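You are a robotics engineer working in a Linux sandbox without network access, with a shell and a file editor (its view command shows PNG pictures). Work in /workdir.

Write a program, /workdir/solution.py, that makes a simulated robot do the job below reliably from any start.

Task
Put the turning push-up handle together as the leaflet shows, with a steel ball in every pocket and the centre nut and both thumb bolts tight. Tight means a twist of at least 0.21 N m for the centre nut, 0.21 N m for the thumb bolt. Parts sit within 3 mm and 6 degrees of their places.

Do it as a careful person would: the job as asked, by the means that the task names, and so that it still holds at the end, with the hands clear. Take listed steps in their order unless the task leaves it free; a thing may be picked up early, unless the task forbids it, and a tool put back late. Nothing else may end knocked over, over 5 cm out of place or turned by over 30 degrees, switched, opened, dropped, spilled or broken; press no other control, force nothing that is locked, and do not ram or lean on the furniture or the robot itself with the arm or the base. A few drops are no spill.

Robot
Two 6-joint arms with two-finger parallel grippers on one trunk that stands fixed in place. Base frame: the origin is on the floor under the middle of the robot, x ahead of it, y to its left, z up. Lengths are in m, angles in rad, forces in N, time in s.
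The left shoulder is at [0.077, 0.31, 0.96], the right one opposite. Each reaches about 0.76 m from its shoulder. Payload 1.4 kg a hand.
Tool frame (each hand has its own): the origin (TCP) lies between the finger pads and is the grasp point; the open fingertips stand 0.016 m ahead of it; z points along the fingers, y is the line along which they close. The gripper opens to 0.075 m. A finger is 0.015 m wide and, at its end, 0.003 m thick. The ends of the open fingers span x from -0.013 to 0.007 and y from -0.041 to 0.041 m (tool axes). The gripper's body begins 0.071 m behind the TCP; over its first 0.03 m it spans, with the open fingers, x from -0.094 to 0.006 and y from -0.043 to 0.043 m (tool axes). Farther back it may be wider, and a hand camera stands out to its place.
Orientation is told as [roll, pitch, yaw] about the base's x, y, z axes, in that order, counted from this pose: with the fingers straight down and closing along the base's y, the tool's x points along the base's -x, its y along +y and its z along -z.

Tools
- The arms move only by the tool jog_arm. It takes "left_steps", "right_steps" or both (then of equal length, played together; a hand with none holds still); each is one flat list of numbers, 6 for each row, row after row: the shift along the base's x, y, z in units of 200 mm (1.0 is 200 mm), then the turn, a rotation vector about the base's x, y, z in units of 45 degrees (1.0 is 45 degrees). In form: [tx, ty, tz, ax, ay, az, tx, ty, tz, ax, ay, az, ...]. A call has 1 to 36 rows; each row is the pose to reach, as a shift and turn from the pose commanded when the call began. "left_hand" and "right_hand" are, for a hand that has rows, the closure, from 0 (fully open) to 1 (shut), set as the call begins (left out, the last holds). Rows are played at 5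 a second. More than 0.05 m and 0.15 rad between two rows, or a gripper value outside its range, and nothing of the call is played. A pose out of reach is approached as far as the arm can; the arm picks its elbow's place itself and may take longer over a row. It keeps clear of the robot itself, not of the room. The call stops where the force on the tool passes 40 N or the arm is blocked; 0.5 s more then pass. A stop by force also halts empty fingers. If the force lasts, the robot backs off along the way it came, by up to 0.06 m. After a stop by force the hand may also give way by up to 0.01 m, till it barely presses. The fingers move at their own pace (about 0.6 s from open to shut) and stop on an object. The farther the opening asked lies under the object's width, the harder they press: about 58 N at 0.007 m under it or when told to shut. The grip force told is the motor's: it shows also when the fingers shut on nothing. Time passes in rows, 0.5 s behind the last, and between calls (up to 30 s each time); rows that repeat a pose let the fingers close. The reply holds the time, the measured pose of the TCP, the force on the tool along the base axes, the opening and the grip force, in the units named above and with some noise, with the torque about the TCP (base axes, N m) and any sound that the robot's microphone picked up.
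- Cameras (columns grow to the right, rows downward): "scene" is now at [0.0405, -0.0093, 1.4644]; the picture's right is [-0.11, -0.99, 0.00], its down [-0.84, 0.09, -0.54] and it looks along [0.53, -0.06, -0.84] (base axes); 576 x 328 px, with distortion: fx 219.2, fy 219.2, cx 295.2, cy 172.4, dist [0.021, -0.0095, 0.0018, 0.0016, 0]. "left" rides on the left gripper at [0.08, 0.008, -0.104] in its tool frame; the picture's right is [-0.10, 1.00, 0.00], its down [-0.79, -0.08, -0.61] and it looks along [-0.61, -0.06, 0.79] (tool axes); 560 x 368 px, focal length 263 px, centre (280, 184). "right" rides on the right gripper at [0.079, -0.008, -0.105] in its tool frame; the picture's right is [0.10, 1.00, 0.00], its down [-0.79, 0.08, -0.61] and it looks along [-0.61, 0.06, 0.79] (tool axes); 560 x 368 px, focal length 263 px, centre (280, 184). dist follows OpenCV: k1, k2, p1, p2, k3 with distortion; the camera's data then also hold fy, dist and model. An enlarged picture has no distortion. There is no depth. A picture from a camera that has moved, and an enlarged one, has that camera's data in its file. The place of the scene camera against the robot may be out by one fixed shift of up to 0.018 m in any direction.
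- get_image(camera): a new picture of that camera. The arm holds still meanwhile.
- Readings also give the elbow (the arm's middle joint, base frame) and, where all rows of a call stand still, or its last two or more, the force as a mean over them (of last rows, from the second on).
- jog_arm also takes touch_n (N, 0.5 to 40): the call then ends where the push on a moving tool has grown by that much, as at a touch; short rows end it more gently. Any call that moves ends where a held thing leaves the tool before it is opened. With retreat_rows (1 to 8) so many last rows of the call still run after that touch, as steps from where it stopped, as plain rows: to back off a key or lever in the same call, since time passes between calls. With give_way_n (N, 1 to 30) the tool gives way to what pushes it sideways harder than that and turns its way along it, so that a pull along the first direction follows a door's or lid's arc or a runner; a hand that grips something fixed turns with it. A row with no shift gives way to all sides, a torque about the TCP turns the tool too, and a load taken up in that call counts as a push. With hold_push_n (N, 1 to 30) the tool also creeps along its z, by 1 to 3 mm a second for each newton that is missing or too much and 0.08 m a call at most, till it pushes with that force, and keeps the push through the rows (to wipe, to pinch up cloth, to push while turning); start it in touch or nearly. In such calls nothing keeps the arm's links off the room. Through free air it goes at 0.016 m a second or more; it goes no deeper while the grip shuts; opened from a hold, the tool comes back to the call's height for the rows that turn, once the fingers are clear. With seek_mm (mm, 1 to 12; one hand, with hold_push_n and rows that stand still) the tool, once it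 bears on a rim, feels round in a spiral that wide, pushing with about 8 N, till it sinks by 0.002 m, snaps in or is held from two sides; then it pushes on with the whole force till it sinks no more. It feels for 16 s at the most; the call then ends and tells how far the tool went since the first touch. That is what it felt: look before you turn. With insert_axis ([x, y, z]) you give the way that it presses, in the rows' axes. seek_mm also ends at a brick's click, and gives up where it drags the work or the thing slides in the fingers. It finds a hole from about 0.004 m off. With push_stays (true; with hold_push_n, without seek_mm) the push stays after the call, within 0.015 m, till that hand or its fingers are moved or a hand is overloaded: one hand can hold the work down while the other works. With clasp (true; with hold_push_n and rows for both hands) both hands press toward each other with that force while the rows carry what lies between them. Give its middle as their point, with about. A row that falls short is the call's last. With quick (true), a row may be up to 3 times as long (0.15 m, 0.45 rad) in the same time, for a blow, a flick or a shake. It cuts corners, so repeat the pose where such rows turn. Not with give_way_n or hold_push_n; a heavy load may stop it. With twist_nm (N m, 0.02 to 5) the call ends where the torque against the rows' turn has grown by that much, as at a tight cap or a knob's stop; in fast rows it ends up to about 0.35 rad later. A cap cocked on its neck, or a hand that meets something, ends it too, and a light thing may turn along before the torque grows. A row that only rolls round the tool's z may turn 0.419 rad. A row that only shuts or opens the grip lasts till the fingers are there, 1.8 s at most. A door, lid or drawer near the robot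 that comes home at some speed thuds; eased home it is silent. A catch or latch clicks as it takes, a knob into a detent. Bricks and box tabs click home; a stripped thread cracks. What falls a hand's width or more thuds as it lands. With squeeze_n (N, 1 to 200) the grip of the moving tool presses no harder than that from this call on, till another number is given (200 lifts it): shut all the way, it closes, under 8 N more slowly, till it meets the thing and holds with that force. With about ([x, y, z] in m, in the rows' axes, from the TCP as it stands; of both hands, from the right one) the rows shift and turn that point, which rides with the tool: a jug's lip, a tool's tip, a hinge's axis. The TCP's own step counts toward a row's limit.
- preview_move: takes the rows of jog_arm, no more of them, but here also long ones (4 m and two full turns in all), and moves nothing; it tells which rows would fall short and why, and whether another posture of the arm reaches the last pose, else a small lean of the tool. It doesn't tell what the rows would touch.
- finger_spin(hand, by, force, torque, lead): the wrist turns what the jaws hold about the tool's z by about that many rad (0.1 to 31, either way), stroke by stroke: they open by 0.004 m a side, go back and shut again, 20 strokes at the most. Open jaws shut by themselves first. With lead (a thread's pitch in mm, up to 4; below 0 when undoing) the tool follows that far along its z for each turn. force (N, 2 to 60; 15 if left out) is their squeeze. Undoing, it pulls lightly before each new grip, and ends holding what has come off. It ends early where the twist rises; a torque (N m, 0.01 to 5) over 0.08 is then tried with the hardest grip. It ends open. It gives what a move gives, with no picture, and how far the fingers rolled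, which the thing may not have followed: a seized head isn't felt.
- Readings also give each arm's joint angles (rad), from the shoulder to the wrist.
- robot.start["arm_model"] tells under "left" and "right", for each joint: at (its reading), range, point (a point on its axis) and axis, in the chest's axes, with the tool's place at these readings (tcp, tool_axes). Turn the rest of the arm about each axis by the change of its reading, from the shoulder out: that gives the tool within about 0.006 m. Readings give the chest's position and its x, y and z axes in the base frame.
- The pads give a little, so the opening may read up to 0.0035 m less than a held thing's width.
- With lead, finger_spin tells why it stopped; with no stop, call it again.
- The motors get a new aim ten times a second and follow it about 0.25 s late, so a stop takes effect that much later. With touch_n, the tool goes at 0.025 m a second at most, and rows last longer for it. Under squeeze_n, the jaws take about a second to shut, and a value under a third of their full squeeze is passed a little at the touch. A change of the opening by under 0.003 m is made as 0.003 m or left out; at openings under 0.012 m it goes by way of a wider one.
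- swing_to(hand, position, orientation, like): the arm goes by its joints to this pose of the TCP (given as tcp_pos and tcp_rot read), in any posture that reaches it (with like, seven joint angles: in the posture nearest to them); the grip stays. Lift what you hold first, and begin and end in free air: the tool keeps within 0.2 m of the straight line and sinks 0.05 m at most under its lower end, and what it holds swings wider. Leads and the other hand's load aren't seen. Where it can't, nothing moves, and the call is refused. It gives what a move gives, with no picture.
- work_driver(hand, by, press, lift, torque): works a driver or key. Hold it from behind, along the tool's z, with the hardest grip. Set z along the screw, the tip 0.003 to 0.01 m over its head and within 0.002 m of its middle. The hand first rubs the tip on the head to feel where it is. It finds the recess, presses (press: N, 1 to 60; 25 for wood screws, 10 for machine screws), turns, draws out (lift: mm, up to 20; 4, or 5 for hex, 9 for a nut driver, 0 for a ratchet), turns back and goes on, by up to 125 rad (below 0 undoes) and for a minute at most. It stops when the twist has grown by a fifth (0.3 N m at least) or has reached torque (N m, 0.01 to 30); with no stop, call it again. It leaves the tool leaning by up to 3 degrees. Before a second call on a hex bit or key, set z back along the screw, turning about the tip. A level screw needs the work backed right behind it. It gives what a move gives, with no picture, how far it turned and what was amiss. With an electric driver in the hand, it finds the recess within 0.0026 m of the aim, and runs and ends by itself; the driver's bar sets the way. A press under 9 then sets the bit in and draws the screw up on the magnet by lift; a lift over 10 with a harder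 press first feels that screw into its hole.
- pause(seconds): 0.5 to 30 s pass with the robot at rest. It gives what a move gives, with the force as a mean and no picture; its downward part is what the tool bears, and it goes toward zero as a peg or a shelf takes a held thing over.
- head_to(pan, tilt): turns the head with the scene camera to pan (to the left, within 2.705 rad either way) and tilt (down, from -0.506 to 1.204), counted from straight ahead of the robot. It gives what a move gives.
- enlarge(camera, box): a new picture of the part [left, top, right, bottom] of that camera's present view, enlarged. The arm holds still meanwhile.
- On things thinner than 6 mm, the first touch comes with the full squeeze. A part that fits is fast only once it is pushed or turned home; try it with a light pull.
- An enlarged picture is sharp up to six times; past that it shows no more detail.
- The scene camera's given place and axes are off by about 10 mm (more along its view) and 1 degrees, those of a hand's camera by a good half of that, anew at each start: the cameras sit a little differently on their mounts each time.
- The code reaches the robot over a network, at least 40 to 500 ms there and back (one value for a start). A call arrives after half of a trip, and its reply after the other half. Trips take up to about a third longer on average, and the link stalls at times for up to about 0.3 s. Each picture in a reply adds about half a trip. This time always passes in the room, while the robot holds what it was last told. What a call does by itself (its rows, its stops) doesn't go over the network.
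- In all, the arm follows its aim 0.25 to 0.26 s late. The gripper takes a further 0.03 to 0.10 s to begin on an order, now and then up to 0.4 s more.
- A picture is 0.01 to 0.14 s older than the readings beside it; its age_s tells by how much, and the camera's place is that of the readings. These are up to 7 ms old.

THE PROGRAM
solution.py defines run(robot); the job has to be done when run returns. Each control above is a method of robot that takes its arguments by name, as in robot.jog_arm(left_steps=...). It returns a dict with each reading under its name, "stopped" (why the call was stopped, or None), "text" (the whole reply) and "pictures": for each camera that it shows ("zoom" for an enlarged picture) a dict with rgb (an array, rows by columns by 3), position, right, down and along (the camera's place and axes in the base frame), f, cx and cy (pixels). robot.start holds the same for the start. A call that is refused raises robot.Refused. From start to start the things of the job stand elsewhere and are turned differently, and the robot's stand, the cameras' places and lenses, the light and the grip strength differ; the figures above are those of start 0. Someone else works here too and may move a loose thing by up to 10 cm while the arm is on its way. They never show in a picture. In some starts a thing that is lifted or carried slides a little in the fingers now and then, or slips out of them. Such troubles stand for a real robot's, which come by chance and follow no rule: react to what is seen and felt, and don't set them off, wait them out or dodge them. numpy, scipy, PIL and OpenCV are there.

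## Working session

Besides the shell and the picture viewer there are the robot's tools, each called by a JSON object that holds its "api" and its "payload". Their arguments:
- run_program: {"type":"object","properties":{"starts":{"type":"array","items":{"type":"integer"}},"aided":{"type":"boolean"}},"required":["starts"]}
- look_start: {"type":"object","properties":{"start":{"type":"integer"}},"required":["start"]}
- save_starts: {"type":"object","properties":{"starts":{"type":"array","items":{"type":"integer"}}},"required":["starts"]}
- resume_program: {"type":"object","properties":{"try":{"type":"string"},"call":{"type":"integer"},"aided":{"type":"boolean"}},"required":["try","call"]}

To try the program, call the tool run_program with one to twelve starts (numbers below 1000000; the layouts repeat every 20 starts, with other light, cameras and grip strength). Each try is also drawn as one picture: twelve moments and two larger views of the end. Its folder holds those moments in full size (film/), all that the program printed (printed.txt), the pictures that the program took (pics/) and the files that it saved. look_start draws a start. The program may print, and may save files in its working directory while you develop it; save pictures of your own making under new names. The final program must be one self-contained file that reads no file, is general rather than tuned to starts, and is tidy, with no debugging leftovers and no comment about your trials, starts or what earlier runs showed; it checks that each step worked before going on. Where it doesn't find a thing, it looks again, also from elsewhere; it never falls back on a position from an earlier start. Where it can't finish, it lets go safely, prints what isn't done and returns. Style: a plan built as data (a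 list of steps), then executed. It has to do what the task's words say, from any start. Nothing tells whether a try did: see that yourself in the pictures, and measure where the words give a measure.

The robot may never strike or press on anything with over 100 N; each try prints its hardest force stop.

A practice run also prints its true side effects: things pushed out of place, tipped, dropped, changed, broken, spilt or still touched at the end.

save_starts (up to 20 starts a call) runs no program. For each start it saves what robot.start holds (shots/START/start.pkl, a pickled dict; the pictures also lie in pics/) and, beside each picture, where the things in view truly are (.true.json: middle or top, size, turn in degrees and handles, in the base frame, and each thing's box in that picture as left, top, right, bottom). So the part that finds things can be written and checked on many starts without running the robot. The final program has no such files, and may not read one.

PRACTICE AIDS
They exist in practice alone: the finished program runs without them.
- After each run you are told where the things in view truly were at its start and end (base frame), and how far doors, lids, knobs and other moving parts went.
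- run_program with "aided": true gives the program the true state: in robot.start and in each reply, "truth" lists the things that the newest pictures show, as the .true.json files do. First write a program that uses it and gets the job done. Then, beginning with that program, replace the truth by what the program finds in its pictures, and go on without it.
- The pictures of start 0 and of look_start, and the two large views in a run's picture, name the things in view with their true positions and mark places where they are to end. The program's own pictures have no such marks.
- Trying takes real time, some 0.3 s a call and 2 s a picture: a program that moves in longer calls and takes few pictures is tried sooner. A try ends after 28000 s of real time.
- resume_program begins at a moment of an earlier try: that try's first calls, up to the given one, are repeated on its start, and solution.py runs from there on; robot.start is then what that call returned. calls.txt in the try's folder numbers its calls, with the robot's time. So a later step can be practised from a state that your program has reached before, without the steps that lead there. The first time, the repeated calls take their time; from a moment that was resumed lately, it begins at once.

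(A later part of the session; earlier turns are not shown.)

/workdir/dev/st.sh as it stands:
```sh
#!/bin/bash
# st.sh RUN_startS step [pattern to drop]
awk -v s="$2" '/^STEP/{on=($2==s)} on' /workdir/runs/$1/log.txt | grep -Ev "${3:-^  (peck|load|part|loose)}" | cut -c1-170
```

```bash
cd /workdir; cat src/i_feel.py src/m_plan.py; cat src/k_bench.py
```

```text
# ---------------------------------------------------------------- finding a hole by touch

PECK_DEPTH = 0.006
PECK_GRID = np.stack(np.meshgrid(*[np.arange(-48, 49) * 1e-4] * 2, indexing="ij"), -1)


class Feeler:
    """Brings a held part into a close fit. At the tool pose `level` it just touches at `point`."""

    def __init__(self, arm, level, point):
        self.arm, self.level, self.point = arm, level, point
        if (arm.tool - level)[2, 3] < 0.016:
            arm.line(shifted(level, 0.018 * EZ), 0.005)
        arm.come_to(shifted(level, 0.003 * EZ), stops=(0.018, 0.008, 0.003, 0.0), tolerance=0.0007)
        self.lag, self.bias, self.rise, self.touching, self.misses = arm.lag(), np.zeros(3), 0.009, False, []
        give = apply(arm.at(arm.bearing(level, -EZ, point)) @ inv(level), point) - point
        self.stiffness, self.slant = -1 / give[2], give / -give[2] * (1, 1, 0)

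    def aim(self, shift, force=0.0, pivot=None):
        T = shifted(self.level, shift + self.bias)
        if pivot is not None:
            side = unit(np.cross(EZ, self.point - pivot))
            T = turned(shifted(T, -(shift @ side) * side), shift @ side / norm(self.point - pivot) * EZ, pivot)
        return self.arm.bearing(T, -force * EZ, self.point) + self.lag

    def landing(self):
        """Where the part came down, and how far it has sunk."""
        shift = apply(self.arm.tool @ inv(self.level), self.point) - self.point
        return shift + min(shift[2], 0) * self.slant

    def likeliest(self, spread):
        """Where the fit is likeliest to be, after the misses so far."""
        odds = (1 + (PECK_GRID ** 2).sum(-1) / spread ** 2) ** -2.5
        for age, miss in enumerate(self.misses[::-1]):
            odds *= 1 - 0.75 * 0.97 ** age * np.exp(-(((PECK_GRID - miss[:2]) ** 2).sum(-1) / 0.00055 ** 2) ** 2)
        return np.r_[PECK_GRID.reshape(-1, 2)[ndimage.gaussian_filter(odds, 4).argmax()], 0]

    def pecks(self, count, pivot=None, spread=0.0016):
        """Sets the part down lightly again and again, each time where it is likeliest to go in, and yields how far
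        it sank. With a pivot, the part is swung about that."""
        arm, self.misses = self.arm, []
        aside = 0.003 * unit(np.cross(EZ, shoulder(arm.hand) - self.point))
        for _ in range(count):
            wanted = self.likeliest(spread)
            if self.touching:
                start, top = arm.tool[2, 3], wanted + self.rise * EZ
                arm.play([self.aim(wanted, 0, pivot)] + [self.aim(top + aside)] * 2 + [self.aim(top, 0, pivot)])
                self.rise = np.clip(self.rise + 0.5 * (0.0028 - arm.tool[2, 3] + start), 0.003, 0.018)
            arm.play([self.aim(wanted + height * EZ, 0, pivot) for height in (0.003, 0.0015, 0)]
                     + [self.aim(wanted, share * PECK_DEPTH * self.stiffness, pivot) for share in (0.3, 0.6, 1, 1)])
            self.touching, landed = True, self.landing()
            self.bias[:2] = np.clip(self.bias + 0.4 * (wanted - landed), -0.004, 0.004)[:2]
            self.misses.append(landed)
            yield -landed[2]

    def push_on(self, depth):
        """Lets the part sink farther by so much, if it will."""
        self.arm.follow(spaced(self.arm.goal, shifted(self.arm.goal, -depth * EZ), 0.0015))

    def expect(self, level, point):
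        """Takes another pose for the touch."""
        before = self.landing()
        self.level, self.point = level, point
        self.misses = [miss + self.landing() - before for miss in self.misses]
# ---------------------------------------------------------------- the plan

@dataclass
class Step:
    what: str
    action: callable
    fills: object = None    # the place in the handle that the step fills


PLAN = [
    Step("find the parts", Bench.survey),
    Step("calibrate the arms", calibrate_arms),
    Step("bring far parts nearer", bring_nearer),
    *(Step(f"put a ball into pocket {k + 1}", fit_ball, ("ball", k)) for k in range(len(POCKETS))),
    Step("see that every pocket holds a ball", count_balls),
    Step("put the bush on the stud", fit_bush, "bush"),
    Step("put the disc on the bush", fit_disc, "disc"),
    Step("press the disc home", press_disc),
    Step("put the nut on the stud", start_nut, "nut"),
    Step("tighten the nut", functools.partial(tighten, name="nut")),
    Step("put the first upright into its socket", fit_upright, ("upright", 1)),
    Step("put the second upright into its socket", fit_upright, ("upright", -1)),
    Step("put the bar on the uprights", fit_bar, "bar"),
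    Step("put the first bolt in", start_bolt, ("bolt", 1)),
    Step("put the second bolt in", start_bolt, ("bolt", -1)),
    Step("shift the bar clear of the first bolt's head", functools.partial(shift_bar, side=1)),
    Step("run the first bolt down", functools.partial(screw_in, name=("bolt", 1))),
    Step("shift the bar clear of the second bolt's head", functools.partial(shift_bar, side=-1)),
    Step("tighten the second bolt", functools.partial(tighten, name=("bolt", -1))),
    Step("tighten the first bolt", functools.partial(tighten, name=("bolt", 1))),
    Step("take the hands away", Bench.park),
]
TRIES = 7


def carry_out(bench, step):
    """Does a step and checks it. After any trouble the hands let go, everything is looked at anew, and it begins again."""
    for attempt in range(TRIES):
        try:
            if attempt:
                bench.make_safe()
                bench.survey()
            if step.fills is None:
                step.action(bench)
            elif step.fills not in bench.handle:
                step.action(bench, step.fills)
            if bench.unchecked:
                bench.confirm()
            return True
        except Exception as trouble:
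            print(f"{step.what}: {trouble}")
            if not isinstance(trouble, Trouble): print("CRASH", traceback.format_exc()[-700:])  # DEV
    return False


def run(robot):
    bench = Bench(robot)
    for index, step in enumerate(PLAN):
        if not carry_out(bench, step):
            print("Not done: " + "; ".join(left.what for left in PLAN[index:]))
            try:
                bench.make_safe()
            except Exception as trouble:
                print(f"while letting go: {trouble}")
            return
    print("The handle is put together.")
# ---------------------------------------------------------------- the bench: what is where, taking and putting down

STOCK = {BASE: 1, DISC: 1, TRAY: 1, BLOCK: 1, BAR: 1, REST: 1, NUT: 1, BOLT: 2, BUSH: 1, UPRIGHT: 2, BALL: 6}
SQUEEZE = {BALL: 15, BUSH: 30, DISC: 200, NUT: 25, UPRIGHT: 25, BAR: 40, BOLT: 25}
PARKED = {hand: pose(tool_turn(0.5 * side, 20 * DEG), (0.24, 0.43 * side, 1.05)) for hand, side in SIDE.items()}
AWKWARD = 3.5     # the cost of a way above which a thing is rather put down and taken anew
DISC_SEAT = 0.028
BAR_SEAT = DISC_SEAT + SOCKET_FLOOR + SHOULDER + BAR_HALF
SEATS = {  # the part against which a fitted part is measured, and how far off its place it may seem
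    BALL: ("base", 0.005), BUSH: ("base", 0.005), DISC: ("base", 0.007), NUT: ("disc", 0.005),
    UPRIGHT: ("disc", 0.005), BAR: ("disc", 0.004), BOLT: ("bar", 0.008)}
Knob = collections.namedtuple("Knob", "height depth lead turns")  # where and how deep it is gripped, and its thread
KNOBS = {NUT: Knob(0.011, 0.006, 0.00125, 6), BOLT: Knob(BOLT_LENGTH - 0.004, 0.0045, 0.001, 4)}


class Bench:
    """The arms, the loose things, and the handle as far as it is built."""

    def __init__(self, robot):
        self.robot, self.room, self.table = robot, Room(), None
        self.arms = [Arm(robot, hand) for hand in SIDE]
        self.head_error = None
        self.handle = {}        # the parts that are in place, by the names of their places
        self.unchecked = None   # the arm and place of the part that was last let go there, till it is seen to sit
        self.askew = []         # parts that were seen to sit on the handle, but not in their places
        self.turns = {}         # how far each knob has been turned since it was put in its place
        self.blanks = []        # things that were looked for or reached for in vain

    def loose(self, kind):
        return [thing for thing in self.room.things if thing.kind is kind and thing not in self.handle.values()]

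    def pocket(self, k):
        return pose(p=apply(self.handle["base"].pose, POCKETS[k] + (PLATE_TOP + BALL_RADIUS) * EZ))

    def empty_pockets(self):
        return [k for k in range(len(POCKETS)) if ("ball", k) not in self.handle]

    def is_parked(self, arm):
        return norm((arm.tool - PARKED[arm.hand])[:3, 3]) < 0.04

    def park(self, but=None):
        for arm in self.arms:
            if arm is not but and not self.is_parked(arm):
                self.room.travel(arm, PARKED[arm.hand])

    # ------------------------------------------------------------ looking with the head

    def survey(self):
        """Finds everything anew."""
        self.park()
        view = head_picture(self.robot)
        finder = Finder(view, self.blanks)
        if self.head_error is None:
            self.head_error = pose(p=-finder.height_error() * EZ)
        view.camera = self.head_error @ view.camera
        self.table = Table(finder)
        finder.keep_to(self.table)
        self.find_handle(finder)
        built = list(self.handle.values()) + self.askew
        for part in built:
            finder.explain(part)
        counts = {kind: count - sum(part.kind is kind for part in built) for kind, count in STOCK.items()}
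        self.room.things, self.room.furniture = built + finder.find_all(counts), self.table.solids()
        surveyed(self, finder)  # DEV

    def find_handle(self, finder):
        """Finds the handle by its topmost large part, and, while they show, which pockets hold a ball."""
        name, kind, rise = next(entry for entry in (("bar", BAR, BAR_SEAT - 0.016), ("disc", DISC, DISC_SEAT),
                                                    ("base", BASE, 0)) if entry[0] in self.handle or entry[1] is BASE)
        found = finder.candidates(kind, 3, rise)
        if not found or found[0][0] < SURE:
            raise Trouble(f"the handle's {name} isn't in view")
        self.move_handle(self.handle.setdefault(name, found[0][1]), found[0][1].pose)
        if kind is BASE and not self.askew:
            if self.unchecked and self.handle[self.unchecked[1]].kind is BALL:
                self.unchecked = None
            for k, pocket in enumerate(POCKETS):
                self.handle.pop(("ball", k), None)
                if finder.shows_ball(self.handle["base"], pocket):
                    self.handle["ball", k] = Thing(BALL, self.pocket(k))

    def move_handle(self, part, seen):
        """Moves the whole handle so that one of its parts is where it was seen, but keeps it on the table."""
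        turn = heading(seen[:3, 0]) - heading(part.pose[:3, 0])
        R = rz(wrap(turn, 2 * np.pi / part.kind.fold) if part.kind in (BASE, DISC, BAR) else 0.0)
        change = pose(R, seen[:3, 3] - R @ part.pose[:3, 3])
        afloat = self.handle["base"].pose[2, 3] - TABLE_Z
        change[2, 3] = np.clip(change[2, 3], -0.005 - afloat, 0.005 - afloat)
        for other in list(self.handle.values()) + self.askew:
            other.pose = change @ other.pose

    # ------------------------------------------------------------ looking with the hands

    def look_round(self, kind):
        """Looks down on the table with the hands' cameras for a thing that the head doesn't see."""
        for across, along in itertools.product((0.25, 0.65, -0.25, -0.65), (-0.45, 0.3)):
            point = apply(self.table.pose, self.table.half * (along, across, 0))
            arm = min(self.arms, key=lambda arm: norm(shoulder(arm.hand) - point))
            point -= max(norm((point - shoulder(arm.hand))[:2]) - 0.45, 0) * unit((point - shoulder(arm.hand)) * (1, 1, 0))
            tools = self.room.vantages(arm, point, 0.17, 0.03)
            if not len(tools):
                continue
            self.park(arm)
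            self.room.travel(arm, tools[np.argmin(unit(point - (tools @ arm.mount)[:, :3, 3])[:, 2])])
            finder = Finder(overhead([arm.view(point, 1.0)]), self.blanks)
            finder.keep_to(self.table)
            for thing in self.room.things:
                finder.explain(thing, 0.005)
            self.room.things += finder.find(kind, STOCK[kind] - sum(thing.kind is kind for thing in self.room.things))
            note("  look round", point, [x[:3] for x in finder.log[:4]])  # DEV
            if sum(thing.kind is kind for thing in self.room.things) == STOCK[kind]:
                return

    def see_loose(self, arm, thing, reach):
        """Measures a loose thing. Its offset is put down to the arm, so that its neighbours stay its neighbours."""
        view = arm.view(apply(thing.pose, skin(thing.kind)), reach + 0.003)
        prior, screens = resting(thing, 0.004, 0.002), self.room.screens(thing)
        found = search(view, thing, reach, prior, screens)
        if thing.kind in (BAR, BOLT):
            found = best_fit([view], thing.kind.shape, found.pose, prior, screens, 45, 0.87, reach)
        note("  loose", thing.kind.name, round(found.quality, 2), found.count, mm(offset(thing.pose, found.pose)))  # DEV
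        if found.quality < thing.kind.clear:
            self.blanks.append(Thing(thing.kind, thing.pose))
            raise Trouble(f"the {thing.kind.name} isn't where it was seen")
        miss = thing.middle - Thing(thing.kind, found.pose).middle
        thing.pose = shifted(found.pose, miss)
        arm.nudge(miss)

    def see_load(self, arm):
        """Measures how the thing sits in the fingers."""
        thing = Thing(arm.load.kind, arm.held)
        if not arm.way.fits(arm.gap):
            raise Trouble(f"the {thing.kind.name} isn't in the fingers")
        view = arm.view(apply(thing.pose, skin(thing.kind)), 0.006)
        view.screens.pop()
        thing.pose, tool = arm.held, arm.tool
        axes, roll = tool[:3, :3].T, {BOLT: 0.3, BAR: 0.15}.get(thing.kind, 0.01)
        prior = play_about(thing, apply(tool, pinch_point(0.007)), axes * [[0.003], [0.0015], [0.003]],
                           np.vstack([axes * [[0.03], [0.07], [0.03]], roll * thing.axis]))
        found = best_fit([view], thing.kind.shape, thing.pose, prior, tries=20 * (thing.kind in (BAR, BOLT)))
        if found.quality < 0.8:
            found = max(found, search(view, thing, 0.008, prior, rise=1.0), key=lambda other: other.quality)
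        if found.quality < 0.68 and thing.kind is not BALL:
            wider = best_fit([view], thing.kind.shape, thing.pose, prior / 9, (), 60, 0.75, 0.008)
            found = max(found, wider, key=lambda other: other.quality)
        note("  load", round(found.quality, 2), found.count, mm(offset(thing.pose, found.pose)), arm.gap)  # DEV
        if found.quality < thing.kind.clear:
            raise Trouble(f"the {thing.kind.name} can't be made out in the fingers")
        arm.grip = inv(arm.tool) @ found.pose

    def measure(self, arm, part, points=None, turn=0.02, reach=0.006, turns=(0.0,), rise=0.25):
        """Fits a part of the handle near where it should be."""
        points = apply(part.pose, skin(part.kind)) if points is None else points
        view, screens = arm.view(points, reach + 0.002), self.room.screens(part)
        found = search(view, part, reach, belief(0.003, (0.005, 0.005, turn)), screens, turns, rise)
        note("  part", part.kind.name, round(found.quality, 2), found.count, mm(offset(part.pose, found.pose)))  # DEV
        return found

    def measure_knob(self, arm, knob, reach=0.006):
        """Fits the nut or a bolt's head, whose turn and height aren't well known."""
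        points = apply(knob.pose, KNOBS[knob.kind].height * EZ) + 0.016 * np.r_[np.eye(3), -np.eye(3)]
        return self.measure(arm, knob, points, 0.5, reach, (0, 0.35, 0.7), 1.0)

    def see_handle(self, arm, part):
        """Measures where the handle is, by one of its parts."""
        found = self.measure_knob(arm, part) if part.kind in KNOBS else self.measure(arm, part)
        if found.quality < part.kind.clear + 0.25:
            wider = (self.measure_knob(arm, part, 0.016) if part.kind in KNOBS
                     else self.measure(arm, part, None, 0.05, 0.016, (0, -0.1, 0.1, -0.2, 0.2)))
            found = max(found, wider, key=lambda other: other.quality)
        if found.quality > part.kind.clear:
            self.move_handle(part, found.pose)
            return found
        raise Trouble(f"the handle's {part.kind.name} isn't where it was")

    def confirm(self):
        """Looks whether the part that was last let go sits in its place, from elsewhere too if it doesn't seem to."""
        arm, name = self.unchecked
        part = self.handle[name]
        support, tolerance = SEATS[part.kind]
        for attempt in range(3):
            if attempt or self.is_parked(arm):
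                self.look_aslant(arm, part.middle)
            self.see_handle(arm, self.handle[support])
            found = self.measure_knob(arm, part) if part.kind in KNOBS else self.measure(arm, part)
            miss = norm((found.pose - part.pose)[:3, 3])
            note("  CHECK", name, round(found.quality, 2), mm(miss))  # DEV
            if found.quality > part.kind.clear and miss < tolerance:
                self.unchecked = None
                return
        self.unchecked = None
        del self.handle[name]
        if found.quality > part.kind.clear + 0.15 and part.kind is not BALL:
            part.pose = found.pose
            self.askew.append(part)
        raise Trouble(f"the {part.kind.name} doesn't sit in its place")

    def look_aslant(self, arm, point):
        """Goes to where the hand's camera sees a point from some side."""
        tools = self.room.vantages(arm, point, 0.07)
        if len(tools):
            steep = -unit(point - (tools @ arm.mount)[:, :3, 3])[:, 2]
            self.park(arm)
            self.room.travel(arm, tools[np.argmin(abs(steep - 0.7) + self.room.chance.uniform(0, 0.2, len(tools)))])

    # ------------------------------------------------------------ taking and putting down

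    def fetch(self, kind, targets, rise, prices=0.0):
        """Takes a loose part in a way that can bring it to one of the targets; returns the arm that holds it."""
        if not self.loose(kind):
            self.look_round(kind)
        if not self.loose(kind):
            self.blanks.clear()
            raise Trouble(f"no {kind.name} was found")
        limit = AWKWARD
        for _ in range(5):
            errands = [Errand(self.room, thing, fitting_grasps(kind), targets, rise, prices) for thing in self.loose(kind)]
            way = min(filter(None, (errand.best(self.arms) for errand in errands)), default=None,
                      key=lambda way: way.cost + 0.3 * self.is_parked(way.arm))
            detour = None if way and way.cost < limit else self.detour(errands, way.cost if way else np.inf)
            if not way and not detour and kind in (BUSH, UPRIGHT):
                detour = self.detour([self.errand_to(self.resting_places(thing, 60), thing) for thing in self.loose(kind)
                                      if thing.axis[2] < 0.5], np.inf, fallen=True)
            if not way and not detour:
                break
            if detour:
                limit = 2 * AWKWARD if self.move(detour) else limit
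            elif self.take(way):
                return way.arm
        self.blanks += [Thing(kind, thing.pose) for thing in self.loose(kind)]
        raise Trouble(f"the {kind.name} can't be taken so as to fit it")

    def errand_to(self, places, thing, prices=0.0):
        """The errand of moving a thing to one of some places on the table."""
        turns = [alike(BAR, T) if thing.kind is BAR else T[None] for T in places]
        prices = np.repeat(np.broadcast_to(prices, len(places)), len(turns[0]))
        return Errand(self.room, thing, moving_grasps(thing.kind), np.concatenate(turns), 0.03, prices)

    def detour(self, errands, limit, fallen=False):
        """A way to put a thing down elsewhere on the table, or turned, from where its errand is easier than the limit."""
        for errand in errands:
            options = [(errand.best(self.arms, T), T) for T in self.resting_places(errand.thing, 90, fallen)]
            options = sorted(((onward.cost, T) for onward, T in options if onward and onward.cost < limit - 1),
                             key=lambda option: option[0])[:40]
            if options:
                costs, places = zip(*options)
                way = self.errand_to(places, errand.thing, costs).best(self.arms)
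                if way and way.cost < limit + 1.5:
                    return way
        return None

    def resting_places(self, thing, count, fallen=False):
        """Free poses on the table, within easy reach, in which a thing would rest."""
        spots = self.table.free_spots(0.03 + thing.kind.radius / 2)
        reach = np.min([np.linalg.norm((spots - shoulder(hand))[:, :2], axis=1) for hand in SIDE], 0)
        spots, poses, chance = spots[(reach > 0.2) & (reach < 0.52)], SIGNS[thing.kind][1][fallen][1], self.room.chance
        solids, places = self.room.solids([thing]), []
        for _ in range(40 * count):
            T = pose(rz(chance.uniform(0, 2 * np.pi))) @ poses[chance.integers(len(poses))]
            T = shifted(T, (chance.choice(spots) - Thing(thing.kind, T).middle) * (1, 1, 0))
            if distance_to(solids, apply(T, skin(thing.kind))).min() > 0.018:
                places.append(T)
            if len(places) == count:
                break
        return places

    def move(self, way):
        """Moves a thing on the table; tells whether it lay as the way has it."""
        if not self.take(way):
            return False
        self.put_down(way.arm, way.target, inv(way.grasp))
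        self.room.mishaps.pop()
        return True

    def take(self, way):
        """Takes a thing up, unless it turns out to lie otherwise than the way has it.
        The grasp counts as a mishap till the thing has come to its target."""
        arm, thing = way.arm, way.thing
        note(" take", thing.kind.name, thing.middle, arm.hand, "cost", round(way.cost, 2), slants(way), mm([way.width, way.opening]), round(way.skew / DEG))  # DEV
        self.park(arm)
        self.room.mishaps.append(way.tool)
        on_handle = thing in self.askew
        self.askew = [part for part in self.askew if part is not thing]
        try:
            if not self.reach_for(way):
                self.room.mishaps.pop()
                return False
            arm.open_to(0, 5, squeeze_n=SQUEEZE[thing.kind])
            arm.grip = inv(arm.tool) @ turned(thing.pose, way.skew * EZ, apply(arm.tool, 0.012 * EZ))
        finally:
            arm.assume(arm.errors)
        if not way.fits(arm.gap):
            arm.open_to(max(way.opening, arm.gap + 0.01), 3)
            raise Trouble(f"the fingers missed the {thing.kind.name}")
        arm.load, arm.way, arm.origin, thing.pose = thing, way, None if on_handle else arm.held, None
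        arm.back_off(0.05 if on_handle else 0.01)
        arm.back_off(0.03, retreat(arm.tool))
        if not way.fits(arm.gap):
            raise Trouble(f"the {thing.kind.name} didn't come with the fingers")
        return True

    def reach_for(self, way):
        """Brings the open fingers round a thing, looking at it twice on the way, unless it has rolled."""
        arm, thing, tool, back = way.arm, way.thing, way.tool, retreat(way.tool)
        distances = np.array([0.03, 0.045, 0.06, 0.08])
        hovers = np.array([shifted(tool, distance * back) for distance in distances])
        free = np.minimum(self.room.clearance(arm, hovers, way.opening), 0.02) - 0.01 * distances
        first = distances[np.argmax(np.where(slack(arm.joints(hovers)) > 0.04, free, -1))]
        arm.open_to(way.opening)
        self.room.travel(arm, shifted(tool, first * back))
        for distance, reach in ((first, 0.018), (0.015, 0.005)):
            if distance < first:
                arm.line(shifted(tool, distance * back))
            before = Thing(thing.kind, thing.pose)
            self.see_loose(arm, thing, reach)
            turn = offset(before.pose, thing.pose)[3:]
            if thing.kind is BAR and distance == first and abs(wrap(turn @ thing.axis, np.pi)) > 13 * DEG:
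                return False
            tool = turned(tool, turn if thing.kind in (NUT, DISC) else swing(before.axis, thing.axis), thing.middle)
            if norm((arm.tool - shifted(tool, distance * back))[:2, 3]) > 0.005:
                arm.line(shifted(tool, distance * back))
        arm.come_to(tool, back)
        return True

    def tool_for(self, arm, place):
        """The tool's pose that has the load at a place, turned about the vertical as its way was planned."""
        tool = place @ inv(arm.grip)
        if arm.load.kind is BAR:
            return tool
        return turned(tool, offset(tool, arm.way.target @ arm.way.grasp)[5] * EZ, place[:3, 3])

    def let_go(self, arm, place, name=None, wider=0.012, back=None):
        """Opens the fingers on a thing that now rests at a place, which has a name if it is one in the handle."""
        arm.open_to(arm.gap + wider, 4)
        thing, arm.load = arm.load, None
        thing.pose = place
        if name:
            self.handle[name], self.turns[name], self.unchecked = thing, 0.0, (arm, name)
            self.room.mishaps.pop()
        arm.back_off(0.04, retreat(arm.tool) if back is None else back)

    def put_down(self, arm, place, grip):
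        """Sets the load down on the table; it sits in the fingers about as `grip` has it."""
        kind, tool = arm.load.kind, place @ inv(grip)
        self.room.travel(arm, shifted(tool, 0.025 * EZ))
        try:
            self.see_load(arm)
        except Trouble:
            if not arm.way.fits(arm.gap):
                raise
        held, resting_thing = Thing(kind, tool @ arm.grip), Thing(kind, place)
        tool = shifted(turned(tool, swing(held.axis, resting_thing.axis), held.middle), resting_thing.middle - held.middle)
        arm.come_to(shifted(tool, 0.003 * EZ))
        arm.press(tool, 1.0, arm.tool[:3, 3])
        self.let_go(arm, tool @ arm.grip)

    def put_back(self, arm):
        """Sets the load down where it came from, or else wherever there is room, at the worst in any way up."""
        with contextlib.suppress(Trouble):
            arm.back_off(0.035)
        kind, places = arm.load.kind, self.resting_places(arm.load, 150)
        anyhow = [pose(R, Thing(kind, T).middle) @ arm.grip for R, T in zip(self.room.chance.choice(LOOKING_TURNS, 150), places)]
        anyhow = [shifted(T, (TABLE_Z - apply(T, skin(kind))[:, 2].min()) * EZ) for T in anyhow]
        if kind is BOLT:
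            places = [T @ pose(rz(k * np.pi / 3)) for T in places for k in range(6)]
        elif kind is BAR:
            places = [T @ pose(rx(k * np.pi / 10)) for place in places[:50] for T in alike(BAR, place)[:2] for k in range(20)]
        choices = [(T, -3.0) for T in [arm.origin] if T is not None] + [(T, 0.0) for T in places] + [(T, 10.0) for T in anyhow]
        places, costs = map(np.array, zip(*choices))
        tools = places @ inv(arm.grip)
        costs += np.maximum(strain(arm, tools), strain(arm, all_shifted(tools, 0.025 * EZ)))
        free = np.flatnonzero(np.isfinite(costs))
        costs[free] += crowding(self.room.clearance(arm, tools[free], arm.gap + 0.012, floor=TABLE_Z - 0.003), -0.002)
        self.put_down(arm, places[costs.argmin()], arm.grip)

    def make_safe(self):
        """Puts back what a hand holds and takes the hands away."""
        for arm in self.arms:
            if self.is_parked(arm) and not arm.load:
                continue
            arm.relax()
            if arm.load and arm.way.fits(arm.gap):
                self.put_back(arm)
                continue
            if arm.load:
                self.room.things.remove(arm.load)
                arm.load = None
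            arm.open_to(arm.gap + 0.01, 3)
            with contextlib.suppress(Trouble):
                arm.back_off(0.03, retreat(arm.tool))
        self.park()
```

```bash
cd /workdir; bash dev/st.sh 056_start19 18 | head -70; cat src/e_arm.py
```

```text
STEP 18 put the first bolt in @call 753 t=1708
 take bolt [ 0.523 -0.324  0.749] right cost 2.43 [8, 8] [29. 43.] 0
 take bolt [ 0.307 -0.108  0.749] left cost 2.06 [28, 55] [29. 43.] 0
  LOOK bolt at [ 6.3  5.2 18.4] err fwd/side/up [ 7.9 -1.3 -2.8] sight 9 tilt 6.9
  LOOK bolt at [1.2 1.1 4.4] err fwd/side/up [ 6.7 -0.6 -4.8] sight 5 tilt 1.4
  LOOK bolt at [ -7.7  -2.6 -18.4] err fwd/side/up [ 9.2 -4.3 -8.6] sight 6 tilt 2.2
  CHECK ('bolt', 1) 0.37 7.8
  CHECK ('bolt', 1) 0.38 6.6
  CHECK ('bolt', 1) 0.38 6.7
put the first bolt in: the bolt doesn't sit in its place
  survey base [0.459 0.082 0.752] weak {} missing [] built 13
 take bolt [ 0.66  -0.144  0.749] right cost 3.56 [29, 29] [29. 43.] 0
 take bolt [ 0.408 -0.049  0.749] left cost 2.05 [28, 55] [29. 43.] 0
  LOOK bolt at [-6.1 -7.5 19.7] err fwd/side/up [ 4.6 -7.2  0.8] sight 13 tilt 0.9
  LOOK bolt at [-4.5  1.4  0.1] err fwd/side/up [-0.4 -0.8 -0.1] sight 14 tilt 0.4
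  LOOK bolt at [-4.  -2.7  0.1] err fwd/side/up [-1.3 -0.7  0.9] sight 13 tilt 1.1
  LOOK bolt at [ -1.8  -1.8 -13.6] err fwd/side/up [-0.9 -0.4  0.2] sight 13 tilt 2.0
  CHECK ('bolt', 1) 0.89 2.4
  TRUTH base[0,0,27] disc[-1,0,41] bar[-2,0,108] upright[-57,-1,75] upright[54,0,75] nut[0,0,46] bolt[54,1,90]
# ---------------------------------------------------------------- one arm

ROW_SHIFT, ROW_TURN = 0.2, np.pi / 4
CAMERA = np.array([0.0792, 0.0077, -0.1048])    # the left hand's, in its tool frame
SETTLE = 4      # rows that stand still, for the soft joints to catch up
JOINT_STIFFNESS = np.array([80.0, 80.0, 80.0, 10.0, 10.0, 10.0])
ERROR_SPREADS = np.r_[np.array([0.5, 0.7, 0.7, 1.8, 2.0, 2.0]) * DEG, [0.006] * 3, 0.5 * DEG, 0.7 * DEG, 0.01 * DEG,
                      [0.007] * 3, [0.5 * DEG] * 3]


def spaced(A, B, step=0.03, turn=0.12):
    """Poses along the straight way from A to B, without A."""
    x = offset(A, B)
    count = int(max(1, np.ceil(norm(x[:3]) / step), np.ceil(norm(x[3:]) / turn)))
    return [moved(A, x * (k + 1) / count) for k in range(count)]


class Arm:
    """Moves one hand and takes its pictures, all in true poses, with the arm's errors allowed for."""

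    def __init__(self, robot, hand):
        self.robot, self.hand = robot, hand
        self.load, self.grip, self.way, self.origin = None, None, None, None
        first, self.bias = View(robot.start["pictures"][hand]), np.zeros(3)
        self.note(robot.start)
        self.bias = first.told[:3, 3] - apply(self.read, CAMERA * (1, SIDE[hand], 1))   # of the TCP's reading
        self.note(robot.start)
        self.aim = self.read
        self.told_mount, self.f, self.frame = inv(self.read) @ first.told, first.f, first.size
        self.assume(np.zeros(18))

    def note(self, reply):
        R = Rotation.from_euler("xyz", reply[f"{self.hand}_tcp_rot"]).as_matrix()
        self.read = pose(R @ DOWN, self.bias + reply[f"{self.hand}_tcp_pos"])
        self.gap = reply[f"{self.hand}_finger_gap"]
        self.force = np.array(reply[f"{self.hand}_ft_force"])
        self.torque = np.array(reply[f"{self.hand}_ft_torque"])

    def assume(self, errors):
        """Takes these errors as true: joint zeros, then shift and turn of the shoulder and of the camera."""
        self.errors = errors
        self.stand = shifted(turned(np.eye(4), errors[9:12], shoulder(self.hand)), errors[6:9])
        self.mount = moved(self.told_mount, errors[12:])

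    def nudge(self, shift):
        """Takes the arm to stand elsewhere by this much, till the errors are assumed again."""
        self.stand = shifted(self.stand, shift)

    def at(self, q):
        """The tool's true pose at the joint readings q."""
        return self.stand @ forward(self.hand, q + self.errors[:6])

    def joints(self, T, stretch=False):
        """The joint readings at which the tool truly has the pose (or poses) T."""
        return inverse(self.hand, inv(self.stand) @ T, stretch) - self.errors[:6]

    def true(self, read):
        return self.at(inverse(self.hand, read, True))

    @property
    def tool(self):
        return self.true(self.read)

    @property
    def goal(self):
        return self.true(self.aim)

    @property
    def held(self):
        return self.tool @ self.grip

    def play(self, joints, **options):
        """Runs through rows of joint readings; tells whether a twist that was watched for ended them."""
        if not np.isfinite(joints).all():
            raise Trouble(f"a move is out of the {self.hand} arm's reach")
        joints = np.clip(joints, JOINT_LOW + 0.005, JOINT_HIGH - 0.005)
        return self.play_poses([forward(self.hand, q) for q in joints], **options)

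    def play_poses(self, poses, **options):
        poses = [T for A, B in zip([self.aim] + poses, poses) for T in spaced(A, B, 0.048, 0.145)]
        end = poses[-1]
        while poses:
            count = sum(1 for _ in itertools.takewhile(lambda T: norm(offset(self.aim, T)[3:]) < 2.8, poses[:36]))
            rows, poses = poses[:count], poses[count:]
            steps = [offset(self.aim, T) / np.repeat((ROW_SHIFT, ROW_TURN), 3) for T in rows]
            reply = self.robot.jog_arm(**{f"{self.hand}_steps": np.ravel(steps).round(6).tolist()}, **options)
            self.note(reply)
            short = "out of reach" in reply["text"]
            if short or reply["stopped"]: note("   !", reply["stopped"], brief(reply["text"]))  # DEV
            if "is now the measured one" in reply["text"]:
                self.aim = self.read
            elif reply["stopped"] or short:
                way = [T for A, B in zip([self.aim] + rows, rows) for T in [A] + spaced(A, B, 0.0005, 0.005)]
                self.aim = min(way, key=lambda T: norm(offset(T, self.read) * (1, 1, 1, 0.1, 0.1, 0.1)))
            else:
                self.aim = rows[-1]
            if reply["stopped"] and "twist_nm" in options:
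                return True
            if reply["stopped"] or short and norm(offset(self.aim, end)[:3]) > 0.015:
                raise Trouble(f"the {self.hand} arm didn't get through a move ({reply['stopped'] or 'out of reach'})")
        return False

    def follow(self, poses, **options):
        return self.play(self.joints(np.array(poses), True), **options)

    def line(self, T, step=0.02, **options):
        return self.follow(spaced(self.goal, T, step) + [T] * SETTLE, **options)

    def sweep(self, waypoints, step=0.035):
        """Moves by the joints through the waypoints, easing in and out."""
        points, rows = [inverse(self.hand, self.aim, True)] + list(waypoints), []
            way = [forward(self.hand, q) for q in np.linspace(a, b, 13)]
            pace = np.max([(norm(x[:3]) / step, norm(x[3:]) / 0.125) for x in map(offset, way, way[1:])])
            count = max(1, int(np.ceil(12 * pace)))
            shares = np.cumsum(np.r_[0.4, np.ones(count), 0.4])
            rows += [a + (b - a) * share / shares[-1] for share in shares]
        return self.play(rows + rows[-1:] * SETTLE)

    def open_to(self, gap, rows=1, **options):
        self.play_poses([self.aim] * rows, **{f"{self.hand}_hand": float(np.clip(1 - gap / FULL_GAP, 0, 1))}, **options)

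    def glide(self, T, step=0.0012, **options):
        """Moves slowly by what the tool lacks of the pose T, which takes up the lag of the joints."""
        poses = spaced(self.goal, moved(self.goal, offset(self.tool, T)), step, 0.03)
        return self.follow(poses + poses[-1:], **options)

    def come_to(self, T, back=EZ, stops=(0.008, 0.003, 0.0), tolerance=0.001):
        """Comes to a pose from behind it without ever backing up, which the joints' friction would spoil."""
        for distance in stops:
            if (self.tool - T)[:3, 3] @ back > distance + 0.001:
                self.glide(shifted(T, distance * back))
        for _ in range(3):
            miss = (self.tool - T)[:3, 3]
            along = miss @ back
            if along < tolerance and norm(miss - along * back) < tolerance:
                break
            self.glide(shifted(T, min(along, 0) * back))

    def lag(self):
        """How far the joints trail what they were told."""
        return inverse(self.hand, self.aim, True) - inverse(self.hand, self.read, True)

    def bearing(self, T, force, point, twist=0.0):
        """Joint aims with which the tool, held up at the pose T, presses with a force at a point."""
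        q = self.joints(T, True)
        rates = np.array([offset(self.at(q), self.at(q + 1e-5 * e)) for e in np.eye(6)]) / 1e-5
        return q + rates @ np.r_[force, np.cross(point - T[:3, 3], force) + twist * EZ] / JOINT_STIFFNESS

    def press(self, T, force, point, rows=4):
        self.play([self.bearing(T, -force * EZ, point)] * rows)

    def relax(self):
        """Takes the push off, where the tool is."""
        if self.aim[2, 3] < self.read[2, 3] + 0.002:
            self.play_poses(spaced(self.aim, shifted(self.read, 0.002 * EZ), 0.02) + [shifted(self.read, 0.002 * EZ)])

    def back_off(self, distance, back=EZ):
        """Draws the tool back by a distance, or as far as it can go."""
        poses = spaced(self.goal, shifted(self.goal, distance * back), 0.012)
        reached = np.cumprod(slack(self.joints(np.array(poses))) > 0.01).sum()
        if reached:
            self.follow(poses[:reached] + [poses[reached - 1]] * SETTLE)

    def view(self, points, margin):
        """An enlarged picture that shows the points and a margin round them."""
        Q = apply(inv(self.tool @ self.mount), np.reshape(points, (-1, 3)))
        uv, border = self.f * Q[:, :2] / Q[:, 2:] + self.frame / 2, self.f * margin / Q[:, 2].mean()
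        low, high = np.clip([uv.min(0) - border, uv.max(0) + border], 0, self.frame)
        size = self.frame * np.clip(((high - low) / self.frame).max(), 1 / 6, 1)
        corner = np.clip((low + high - size) / 2, 0, self.frame - size)
        reply = self.robot.enlarge(camera=self.hand, box=np.r_[corner, corner + size].round(2).tolist())
        view = View(reply["pictures"]["zoom"])
        view.read = view.told @ inv(self.told_mount)
        self.bias = self.bias + 0.08 * np.clip((view.read - self.read)[:3, 3], -0.0004, 0.0004)
        self.read = view.read
        view.camera, view.screens = self.tool @ self.mount, [(finger_shape(self.gap)[1], self.tool)]
        if self.load:
            view.screens.append((self.load.kind.shape, self.held))
        return view
```

```bash
cd /workdir; cat dev/st.sh; d=$(ls -d runs/056_start19 2>/dev/null || ls -d */056_start19 056_start19 2>/dev/null); echo $d; awk '/^STEP 18/,/^STEP 19/' $d/log.txt | head -48; cat dev/t58.py; cat src/d_fit.py
```

```text
#!/bin/bash
# st.sh RUN_startS step [pattern to drop]
awk -v s="$2" '/^STEP/{on=($2==s)} on' /workdir/runs/$1/log.txt | grep -Ev "${3:-^  (peck|load|part|loose)}" | cut -c1-170
runs/056_start19
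STEP 18 put the first bolt in @call 753 t=1708
 take bolt [ 0.523 -0.324  0.749] right cost 2.43 [8, 8] [29. 43.] 0
  loose bolt 0.83 204 [   1.2   -6.9   -0.9  146.5 -143.3   -1.4]
  loose bolt 0.89 274 [  0.8  -0.4  -0.6 -21.8  14.  -24.6]
  load 0.91 247 [ 0.1 -0.4  0.3  0.3 43.5  1.9] 0.0274
 take bolt [ 0.307 -0.108  0.749] left cost 2.06 [28, 55] [29. 43.] 0
  loose bolt 0.86 157 [ -1.8  -3.6   2.3  21.6 255.7  35.2]
  loose bolt 0.77 187 [  0.6   0.1   1.6 -10.5   8.4   7.3]
  load 0.81 142 [ -0.2   2.5  -4.8  58.9 -18.   -4.5] 0.0274
  load 0.89 129 [  9.2   9.7  -3.5  96.4 -96.3   2.3] 0.0274
  part bar 0.84 88 [ 0.3  0.5 -0.5 -0.1  0.1  0.1]
  LOOK bolt at [ 6.3  5.2 18.4] err fwd/side/up [ 7.9 -1.3 -2.8] sight 9 tilt 6.9
  peck 0 [2.2 0.4 4.9]
  load 0.92 123 [  1.1   0.2  -0.3   1.6 -12.   -7.2] 0.0274
  part bar 0.88 59 [ 1.7 -0.9 -0.1  0.5 -0.  -6.4]
  LOOK bolt at [1.2 1.1 4.4] err fwd/side/up [ 6.7 -0.6 -4.8] sight 5 tilt 1.4
  peck 1 [-2.6  3.5  0.1]
  peck 2 [-1.5  2.3  0.1]
  peck 3 [-0.7  1.7 -0.7]
  peck 4 [  1.5   0.2 -14.6]
  load 0.69 125 [  1.4   1.2  -3.9   5.4 -10.6  11.2] 0.0274
  part bar 0.73 39 [ 3.   0.9  0.1  0.1 -0.1 11.2]
  part bar 0.95 26 [ 0.8  0.7 -0.1  0.1 -0.1 20.5]
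  LOOK bolt at [ -7.7  -2.6 -18.4] err fwd/side/up [ 9.2 -4.3 -8.6] sight 6 tilt 2.2
  part bar 0.94 99 [-2.4 -0.9 -0.7 -0.6 -0.1 -7.5]
  part bolt 0.37 180 [ -1.7  -7.6  -0.   -0.2   0.1 501. ]
  CHECK ('bolt', 1) 0.37 7.8
  part bar 0.93 99 [ 0.2  0.  -0.2 -0.6 -0.1  0.2]
  part bolt 0.38 177 [ -1.8  -6.2  -1.3  -0.1  -0.  475.2]
  CHECK ('bolt', 1) 0.38 6.6
  part bar 0.92 99 [-0.1 -0.   0.  -0.6 -0.1  0.1]
  part bolt 0.38 180 [ -1.7  -6.5  -0.4   0.2   0.1 507.7]
  CHECK ('bolt', 1) 0.38 6.7
put the first bolt in: the bolt doesn't sit in its place
  survey base [0.459 0.082 0.752] weak {} missing [] built 13
 take bolt [ 0.66  -0.144  0.749] right cost 3.56 [29, 29] [29. 43.] 0
  loose bolt 0.85 156 [ -0.5   0.    1.8  84.5 137.7 -20.2]
  loose bolt 0.8 178 [ -0.2  -0.9  -4.3 -48.5  27.3  -3. ]
  load 0.79 215 [  0.6   0.8   0.3  23.3  -7.3 -12. ] 0.0277
 take bolt [ 0.408 -0.049  0.749] left cost 2.05 [28, 55] [29. 43.] 0
  loose bolt 0.91 156 [ -0.1  -1.1  -2.6 261.    6.2 -33. ]
  loose bolt 0.81 185 [ 0.9  2.   0.4 -1.5 -0.5  4.9]
  load 0.83 211 [  1.2  -0.6   3.2  -7.  -37.8  -0.4] 0.0274
  load 0.87 212 [-0.5 -0.2  0.6 -0.1  4.1  0.9] 0.0274
  part bar 0.64 72 [ 4.3  2.8  0.5 -0.3 -0.1  4.4]
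  part bar 0.69 54 [ 4.4  3.   0.5 -0.2 -0.1  1.8]
  LOOK bolt at [-6.1 -7.5 19.7] err fwd/side/up [ 4.6 -7.2  0.8] sight 13 tilt 0.9
  peck 0 [ 0.2 -0.7 -0.1]
exec(open('/workdir/dev/t52.py').read())
import types
class FakeArm:
    def __init__(s,c,v): s.c=c; s.v=v; s.gap=c['gap']; s.tool=c['tool']; s.grip=inv(s.tool)@c['pose']; s.load=Thing(KINDS[c['kind']],None); s.way=types.SimpleNamespace(fits=lambda g:True)
    held=property(lambda s:s.tool@s.grip)
    def view(s,*a): return s.v
    def nudge(s,m): pass
notes=[]
def note(*a): notes.append(a)
def runcase(c):
    v=case_view(c); b=object.__new__(Bench); b.room=Room(); b.blanks=[]; b.room.things=[Thing(KINDS[k],T if k!='block' else T@pose(p=(.005*np.sign(T[0,0]),0,0))) for k,T in c['others']]; a=FakeArm(c,v); notes.clear()
    thing=Thing(KINDS[c['kind']],c['pose'])
    try:
        if c['what']=='loose': b.see_loose(a,thing,c['reach'])
        else: v.screens.append(None); b.see_load(a)
    except Trouble: pass
    return [x for x in notes[-1] if isinstance(x,float)][0]
if 't58' in sys.argv[0]:
  cs=sum((pickle.load(open(f'/workdir/dev/{f}.pkl','rb')) for f in sys.argv[1:]),[]); t0=time.time()
  for what in ('loose','load'):
    print(what,' '.join(f"{c['run'][9:]}/{c['n']}:{q:.2f}" for c in cs if c['what']==what for q in [runcase(c)] if q<.8),round(time.time()-t0))
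# ---------------------------------------------------------------- pictures and model fitting

class View:
    """One picture with its camera's pose and the things known to stand in its way."""

    def __init__(self, picture, camera=None, screens=()):
        self.rgb = np.ascontiguousarray(picture["rgb"][..., :3])
        self.f, self.centre = picture["f"], np.array([picture["cx"], picture["cy"]]) - 0.5
        self.size = np.array(self.rgb.shape[1::-1])
        U, _, V = np.linalg.svd(np.c_[picture["right"], picture["down"], picture["along"]])
        self.told = pose(U @ V, picture["position"])
        self.camera = self.told if camera is None else camera
        self.screens = list(screens)
        self.tones = cv2.GaussianBlur(np.log(self.rgb.astype(np.float32) + 20), (0, 0), 0.8)
        self._slopes = None

    def pixels(self, P):
        Q = apply(inv(self.camera), P)
        return self.f * Q[..., :2] / np.maximum(Q[..., 2:], 1e-3) + self.centre

    def rays(self, uv):
        xy = (np.asarray(uv, float) - self.centre) / self.f
        return unit(np.concatenate([xy, np.ones_like(xy[..., :1])], -1)) @ self.camera[:3, :3].T

    def on_level(self, uv, z):
        rays, eye = self.rays(uv), self.camera[:3, 3]
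        return eye + rays * (z - eye[2]) / np.minimum(rays[..., 2:], -1e-3)

    def scale(self, point):
        """Pixels to the metre at a point."""
        return self.f / norm(point - self.camera[:3, 3])

    def crop(self, point, span):
        """The part of the picture within `span` of a point."""
        middle, half = self.pixels(point), span * self.scale(point)
        (x0, y0), (x1, y1) = np.clip([middle - half, middle + half], (0, 0), self.size - 12).astype(int)
        right, down, along, position = self.camera[:3].T
        return View(dict(rgb=self.rgb[y0:y1 + 12, x0:x1 + 12], f=self.f, cx=self.centre[0] + 0.5 - x0,
                         cy=self.centre[1] + 0.5 - y0, right=right, down=down, along=along, position=position),
                    screens=self.screens)

    def shows(self, P, screens=(), border=4):
        uv = self.pixels(P)
        shown = ((uv > border) & (uv < self.size - 1 - border)).all(1)
        for shape, T in self.screens + list(screens):
            if shown.any():
                local = inv(T)
                shown[shown] = ~shape.hides(apply(local, self.camera[:3, 3]), apply(local, P[shown]), -0.0006)
        return shown

    def trace(self, shape, T, screens=(), spacing=5):
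        """Points, pixels and pixel normals of the edges that a part at T should show."""
        eye = apply(inv(T), self.camera[:3, 3])
        P, along = shape.outline(eye, spacing / self.scale(T[:3, 3]))
        free = ~shape.hides(eye, P)
        P, along = apply(T, P[free]), along[free] @ T[:3, :3].T
        shown = self.shows(P, screens)
        P, uv = P[shown], self.pixels(P[shown])
        along = unit(self.pixels(P + 1e-4 * along[shown]) - uv)
        return P, uv, np.c_[along[:, 1], -along[:, 0]]

    def colours(self, uv, image=None):
        uv = np.asarray(uv, np.float32)
        return cv2.remap(self.tones if image is None else image, uv[..., 0], uv[..., 1],
                         cv2.INTER_LINEAR, borderMode=cv2.BORDER_REPLICATE)

    def find_edges(self, uv, normal, spread):
        """Distance along each normal to the likeliest edge, and how clear that edge is."""
        reach = int(min(3 * spread + 2, 40))
        steps, along = np.arange(-reach - 1, reach + 2), np.c_[-normal[:, 1], normal[:, 0]]
        line = sum(self.colours((uv + t * along)[:, None] + steps[:, None] * normal[:, None])
                   for t in (-1.5, 0, 1.5))
        slope = np.linalg.norm(line[:, 2:] - line[:, :-2], axis=2) / 6
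        inner = slope[:, 1:-1]
        peaks = np.where((inner >= slope[:, 2:]) & (inner > slope[:, :-2]), inner, 0)
        best = (peaks / (peaks + 0.06) * np.exp(-0.5 * (steps[2:-2] / (1.5 * spread)) ** 2)).argmax(1)
        rows = np.arange(len(uv))
        a, b, c = (slope[rows, best + k] for k in range(3))
        distance = steps[2:-2][best] + np.clip(0.5 * (a - c) / np.minimum(a - 2 * b + c, -1e-6), -0.5, 0.5)
        return distance, np.where(peaks[rows, best] > 0, b * b / (b * b + 0.025 ** 2), 0)

    def slopes(self):
        """Edge strength in eight directions."""
        if self._slopes is None:
            gx, gy = (cv2.Sobel(self.tones, cv2.CV_32F, k, 1 - k, scale=1 / 8) for k in (1, 0))
            xx, xy, yy = (gx * gx).sum(2), (gx * gy).sum(2), (gy * gy).sum(2)
            strength = [np.sqrt(np.maximum(c * c * xx + 2 * c * s * xy + s * s * yy, 0))
                        for c, s in ((float(np.cos(a)), float(np.sin(a))) for a in np.arange(8) * np.pi / 8)]
            clear = [np.maximum(strength[k] - strength[k - 4], 0) for k in range(8)]
            self._slopes = [cv2.GaussianBlur(g / (g + 0.04), (0, 0), 1.5) for g in clear]
        return self._slopes

    def best_shift(self, uv, normal, reach):
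        """The shift in the picture that lays these edges best on the picture's, and its score."""
        bins = np.round(np.arctan2(normal[:, 1], normal[:, 0]) / (np.pi / 8)).astype(int) % 8
        padded = [cv2.copyMakeBorder(g, reach, reach, reach, reach, cv2.BORDER_CONSTANT) for g in self.slopes()]
        score = np.zeros((2 * reach + 1,) * 2, np.float32)
        for (x, y), k in zip(np.round(uv).astype(int), bins):
            score += padded[k][y:y + 2 * reach + 1, x:x + 2 * reach + 1]
        y, x = np.unravel_index(score.argmax(), score.shape)
        return np.array([x - reach, y - reach]), float(score.max()) / max(len(uv), 1)


@dataclass
class Fit:
    pose: np.ndarray
    quality: float                  # share of the expected edges that were found in place
    count: int                      # edge points that were expected
    weight: np.ndarray = None       # information about the shift and turn


def belief(shift, turn, axes=np.eye(3)):
    """Information matrix from the spreads of a shift and a turn along given axes."""
    A = np.kron(np.eye(2), axes)
    spreads = np.r_[np.broadcast_to(shift, 3), np.broadcast_to(turn, 3)]
    return A @ np.diag(spreads ** -2.0) @ A.T


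def fit(views, shape, T, prior, anchor=None, screens=(), spreads=(6, 4, 3, 2, 1.5, 1, 1)):
    """Moves a part's pose till its edges lie on the pictures', held to `anchor` by `prior`."""
    anchor = T if anchor is None else anchor
    shapes = shape if isinstance(shape, list) else [shape] * len(views)
    for spread in spreads:
        rates, distances, weights, lengths = [], [], [], []
        for view, model in zip(views, shapes):
            P, uv, normal = view.trace(model, T, screens)
            if len(P):
                distance, weight = view.find_edges(uv, normal, spread)
                rate = np.stack([((view.pixels(P + 1e-5 * e) - uv) * normal).sum(1) for e in np.eye(3)], 1) / 1e-5
                rates.append(np.c_[rate, np.cross(P - T[:3, 3], rate)])
                distances.append(distance)
                weights.append(weight)
                lengths.append(np.linalg.norm(uv - np.roll(uv, 1, 0), axis=1).clip(0.1, 10) ** model.end_on)
        if sum(map(len, rates)) < 8:
            return Fit(T, 0.0, 0, np.zeros((6, 6)))
        J, distance, weight = np.vstack(rates), np.concatenate(distances), np.concatenate(weights)
        x, pull = np.zeros(6), prior @ offset(T, anchor)
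        for _ in range(4):
            trust = weight / (1 + ((distance - J @ x) / spread) ** 2) ** 2 / (4 * spread ** 2)
            H = J.T @ (J * trust[:, None])
            x = np.linalg.solve(H + prior, J.T @ (trust * distance) + pull)
        T = moved(T, x)
    found = weight * (abs(distance - J @ x) < 1.5)
    return Fit(T, float(np.average(found, weights=np.concatenate(lengths))), len(found), H)


def slide(view, shape, T, reach, screens=(), rise=0.01):
    """Shifts a part by up to `reach` to where its edges show; `rise` is the doubt in its height against that in its place."""
    P, uv, normal = view.trace(shape, T, screens)
    if len(P) < 8:
        return T, 0.0
    middle = P.mean(0)
    shift, score = view.best_shift(uv, normal, int(np.clip(reach * view.scale(middle), 2, 150)))
    ray, to_eye = view.rays(view.pixels(middle) + shift), view.camera[:3, 3] - middle
    weighted = ray * (1, 1, rise ** -2)
    return shifted(T, to_eye - ray * (to_eye @ weighted) / (ray @ weighted)), score


def best_fit(views, shape, T, prior, screens=(), tries=16, enough=0.86, reach=0.0):
    """Fits from T and from poses drawn round it, since an edge model can settle on the wrong edges.
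    With a `reach`, these are first slid to where their edges show."""
    chance, spread = np.random.default_rng(0), np.linalg.cholesky(np.linalg.inv(prior))
    best = fit(views, shape, T, prior, screens=screens)
    for attempt in range(tries):
        if best.quality > enough:
            break
        start, *others = (moved(best.pose if attempt % 2 else T, spread @ chance.normal(0, 0.9, 6)) for _ in range(3))
        if reach and attempt % 3 < 2:
            start, _ = max((slide(views[0], shape, S, reach, screens, 0.25) for S in [start] + others), key=lambda S: S[1])
        best = max(best, fit(views, shape, start, prior, T, screens), key=lambda found: found.quality)
    return best
```

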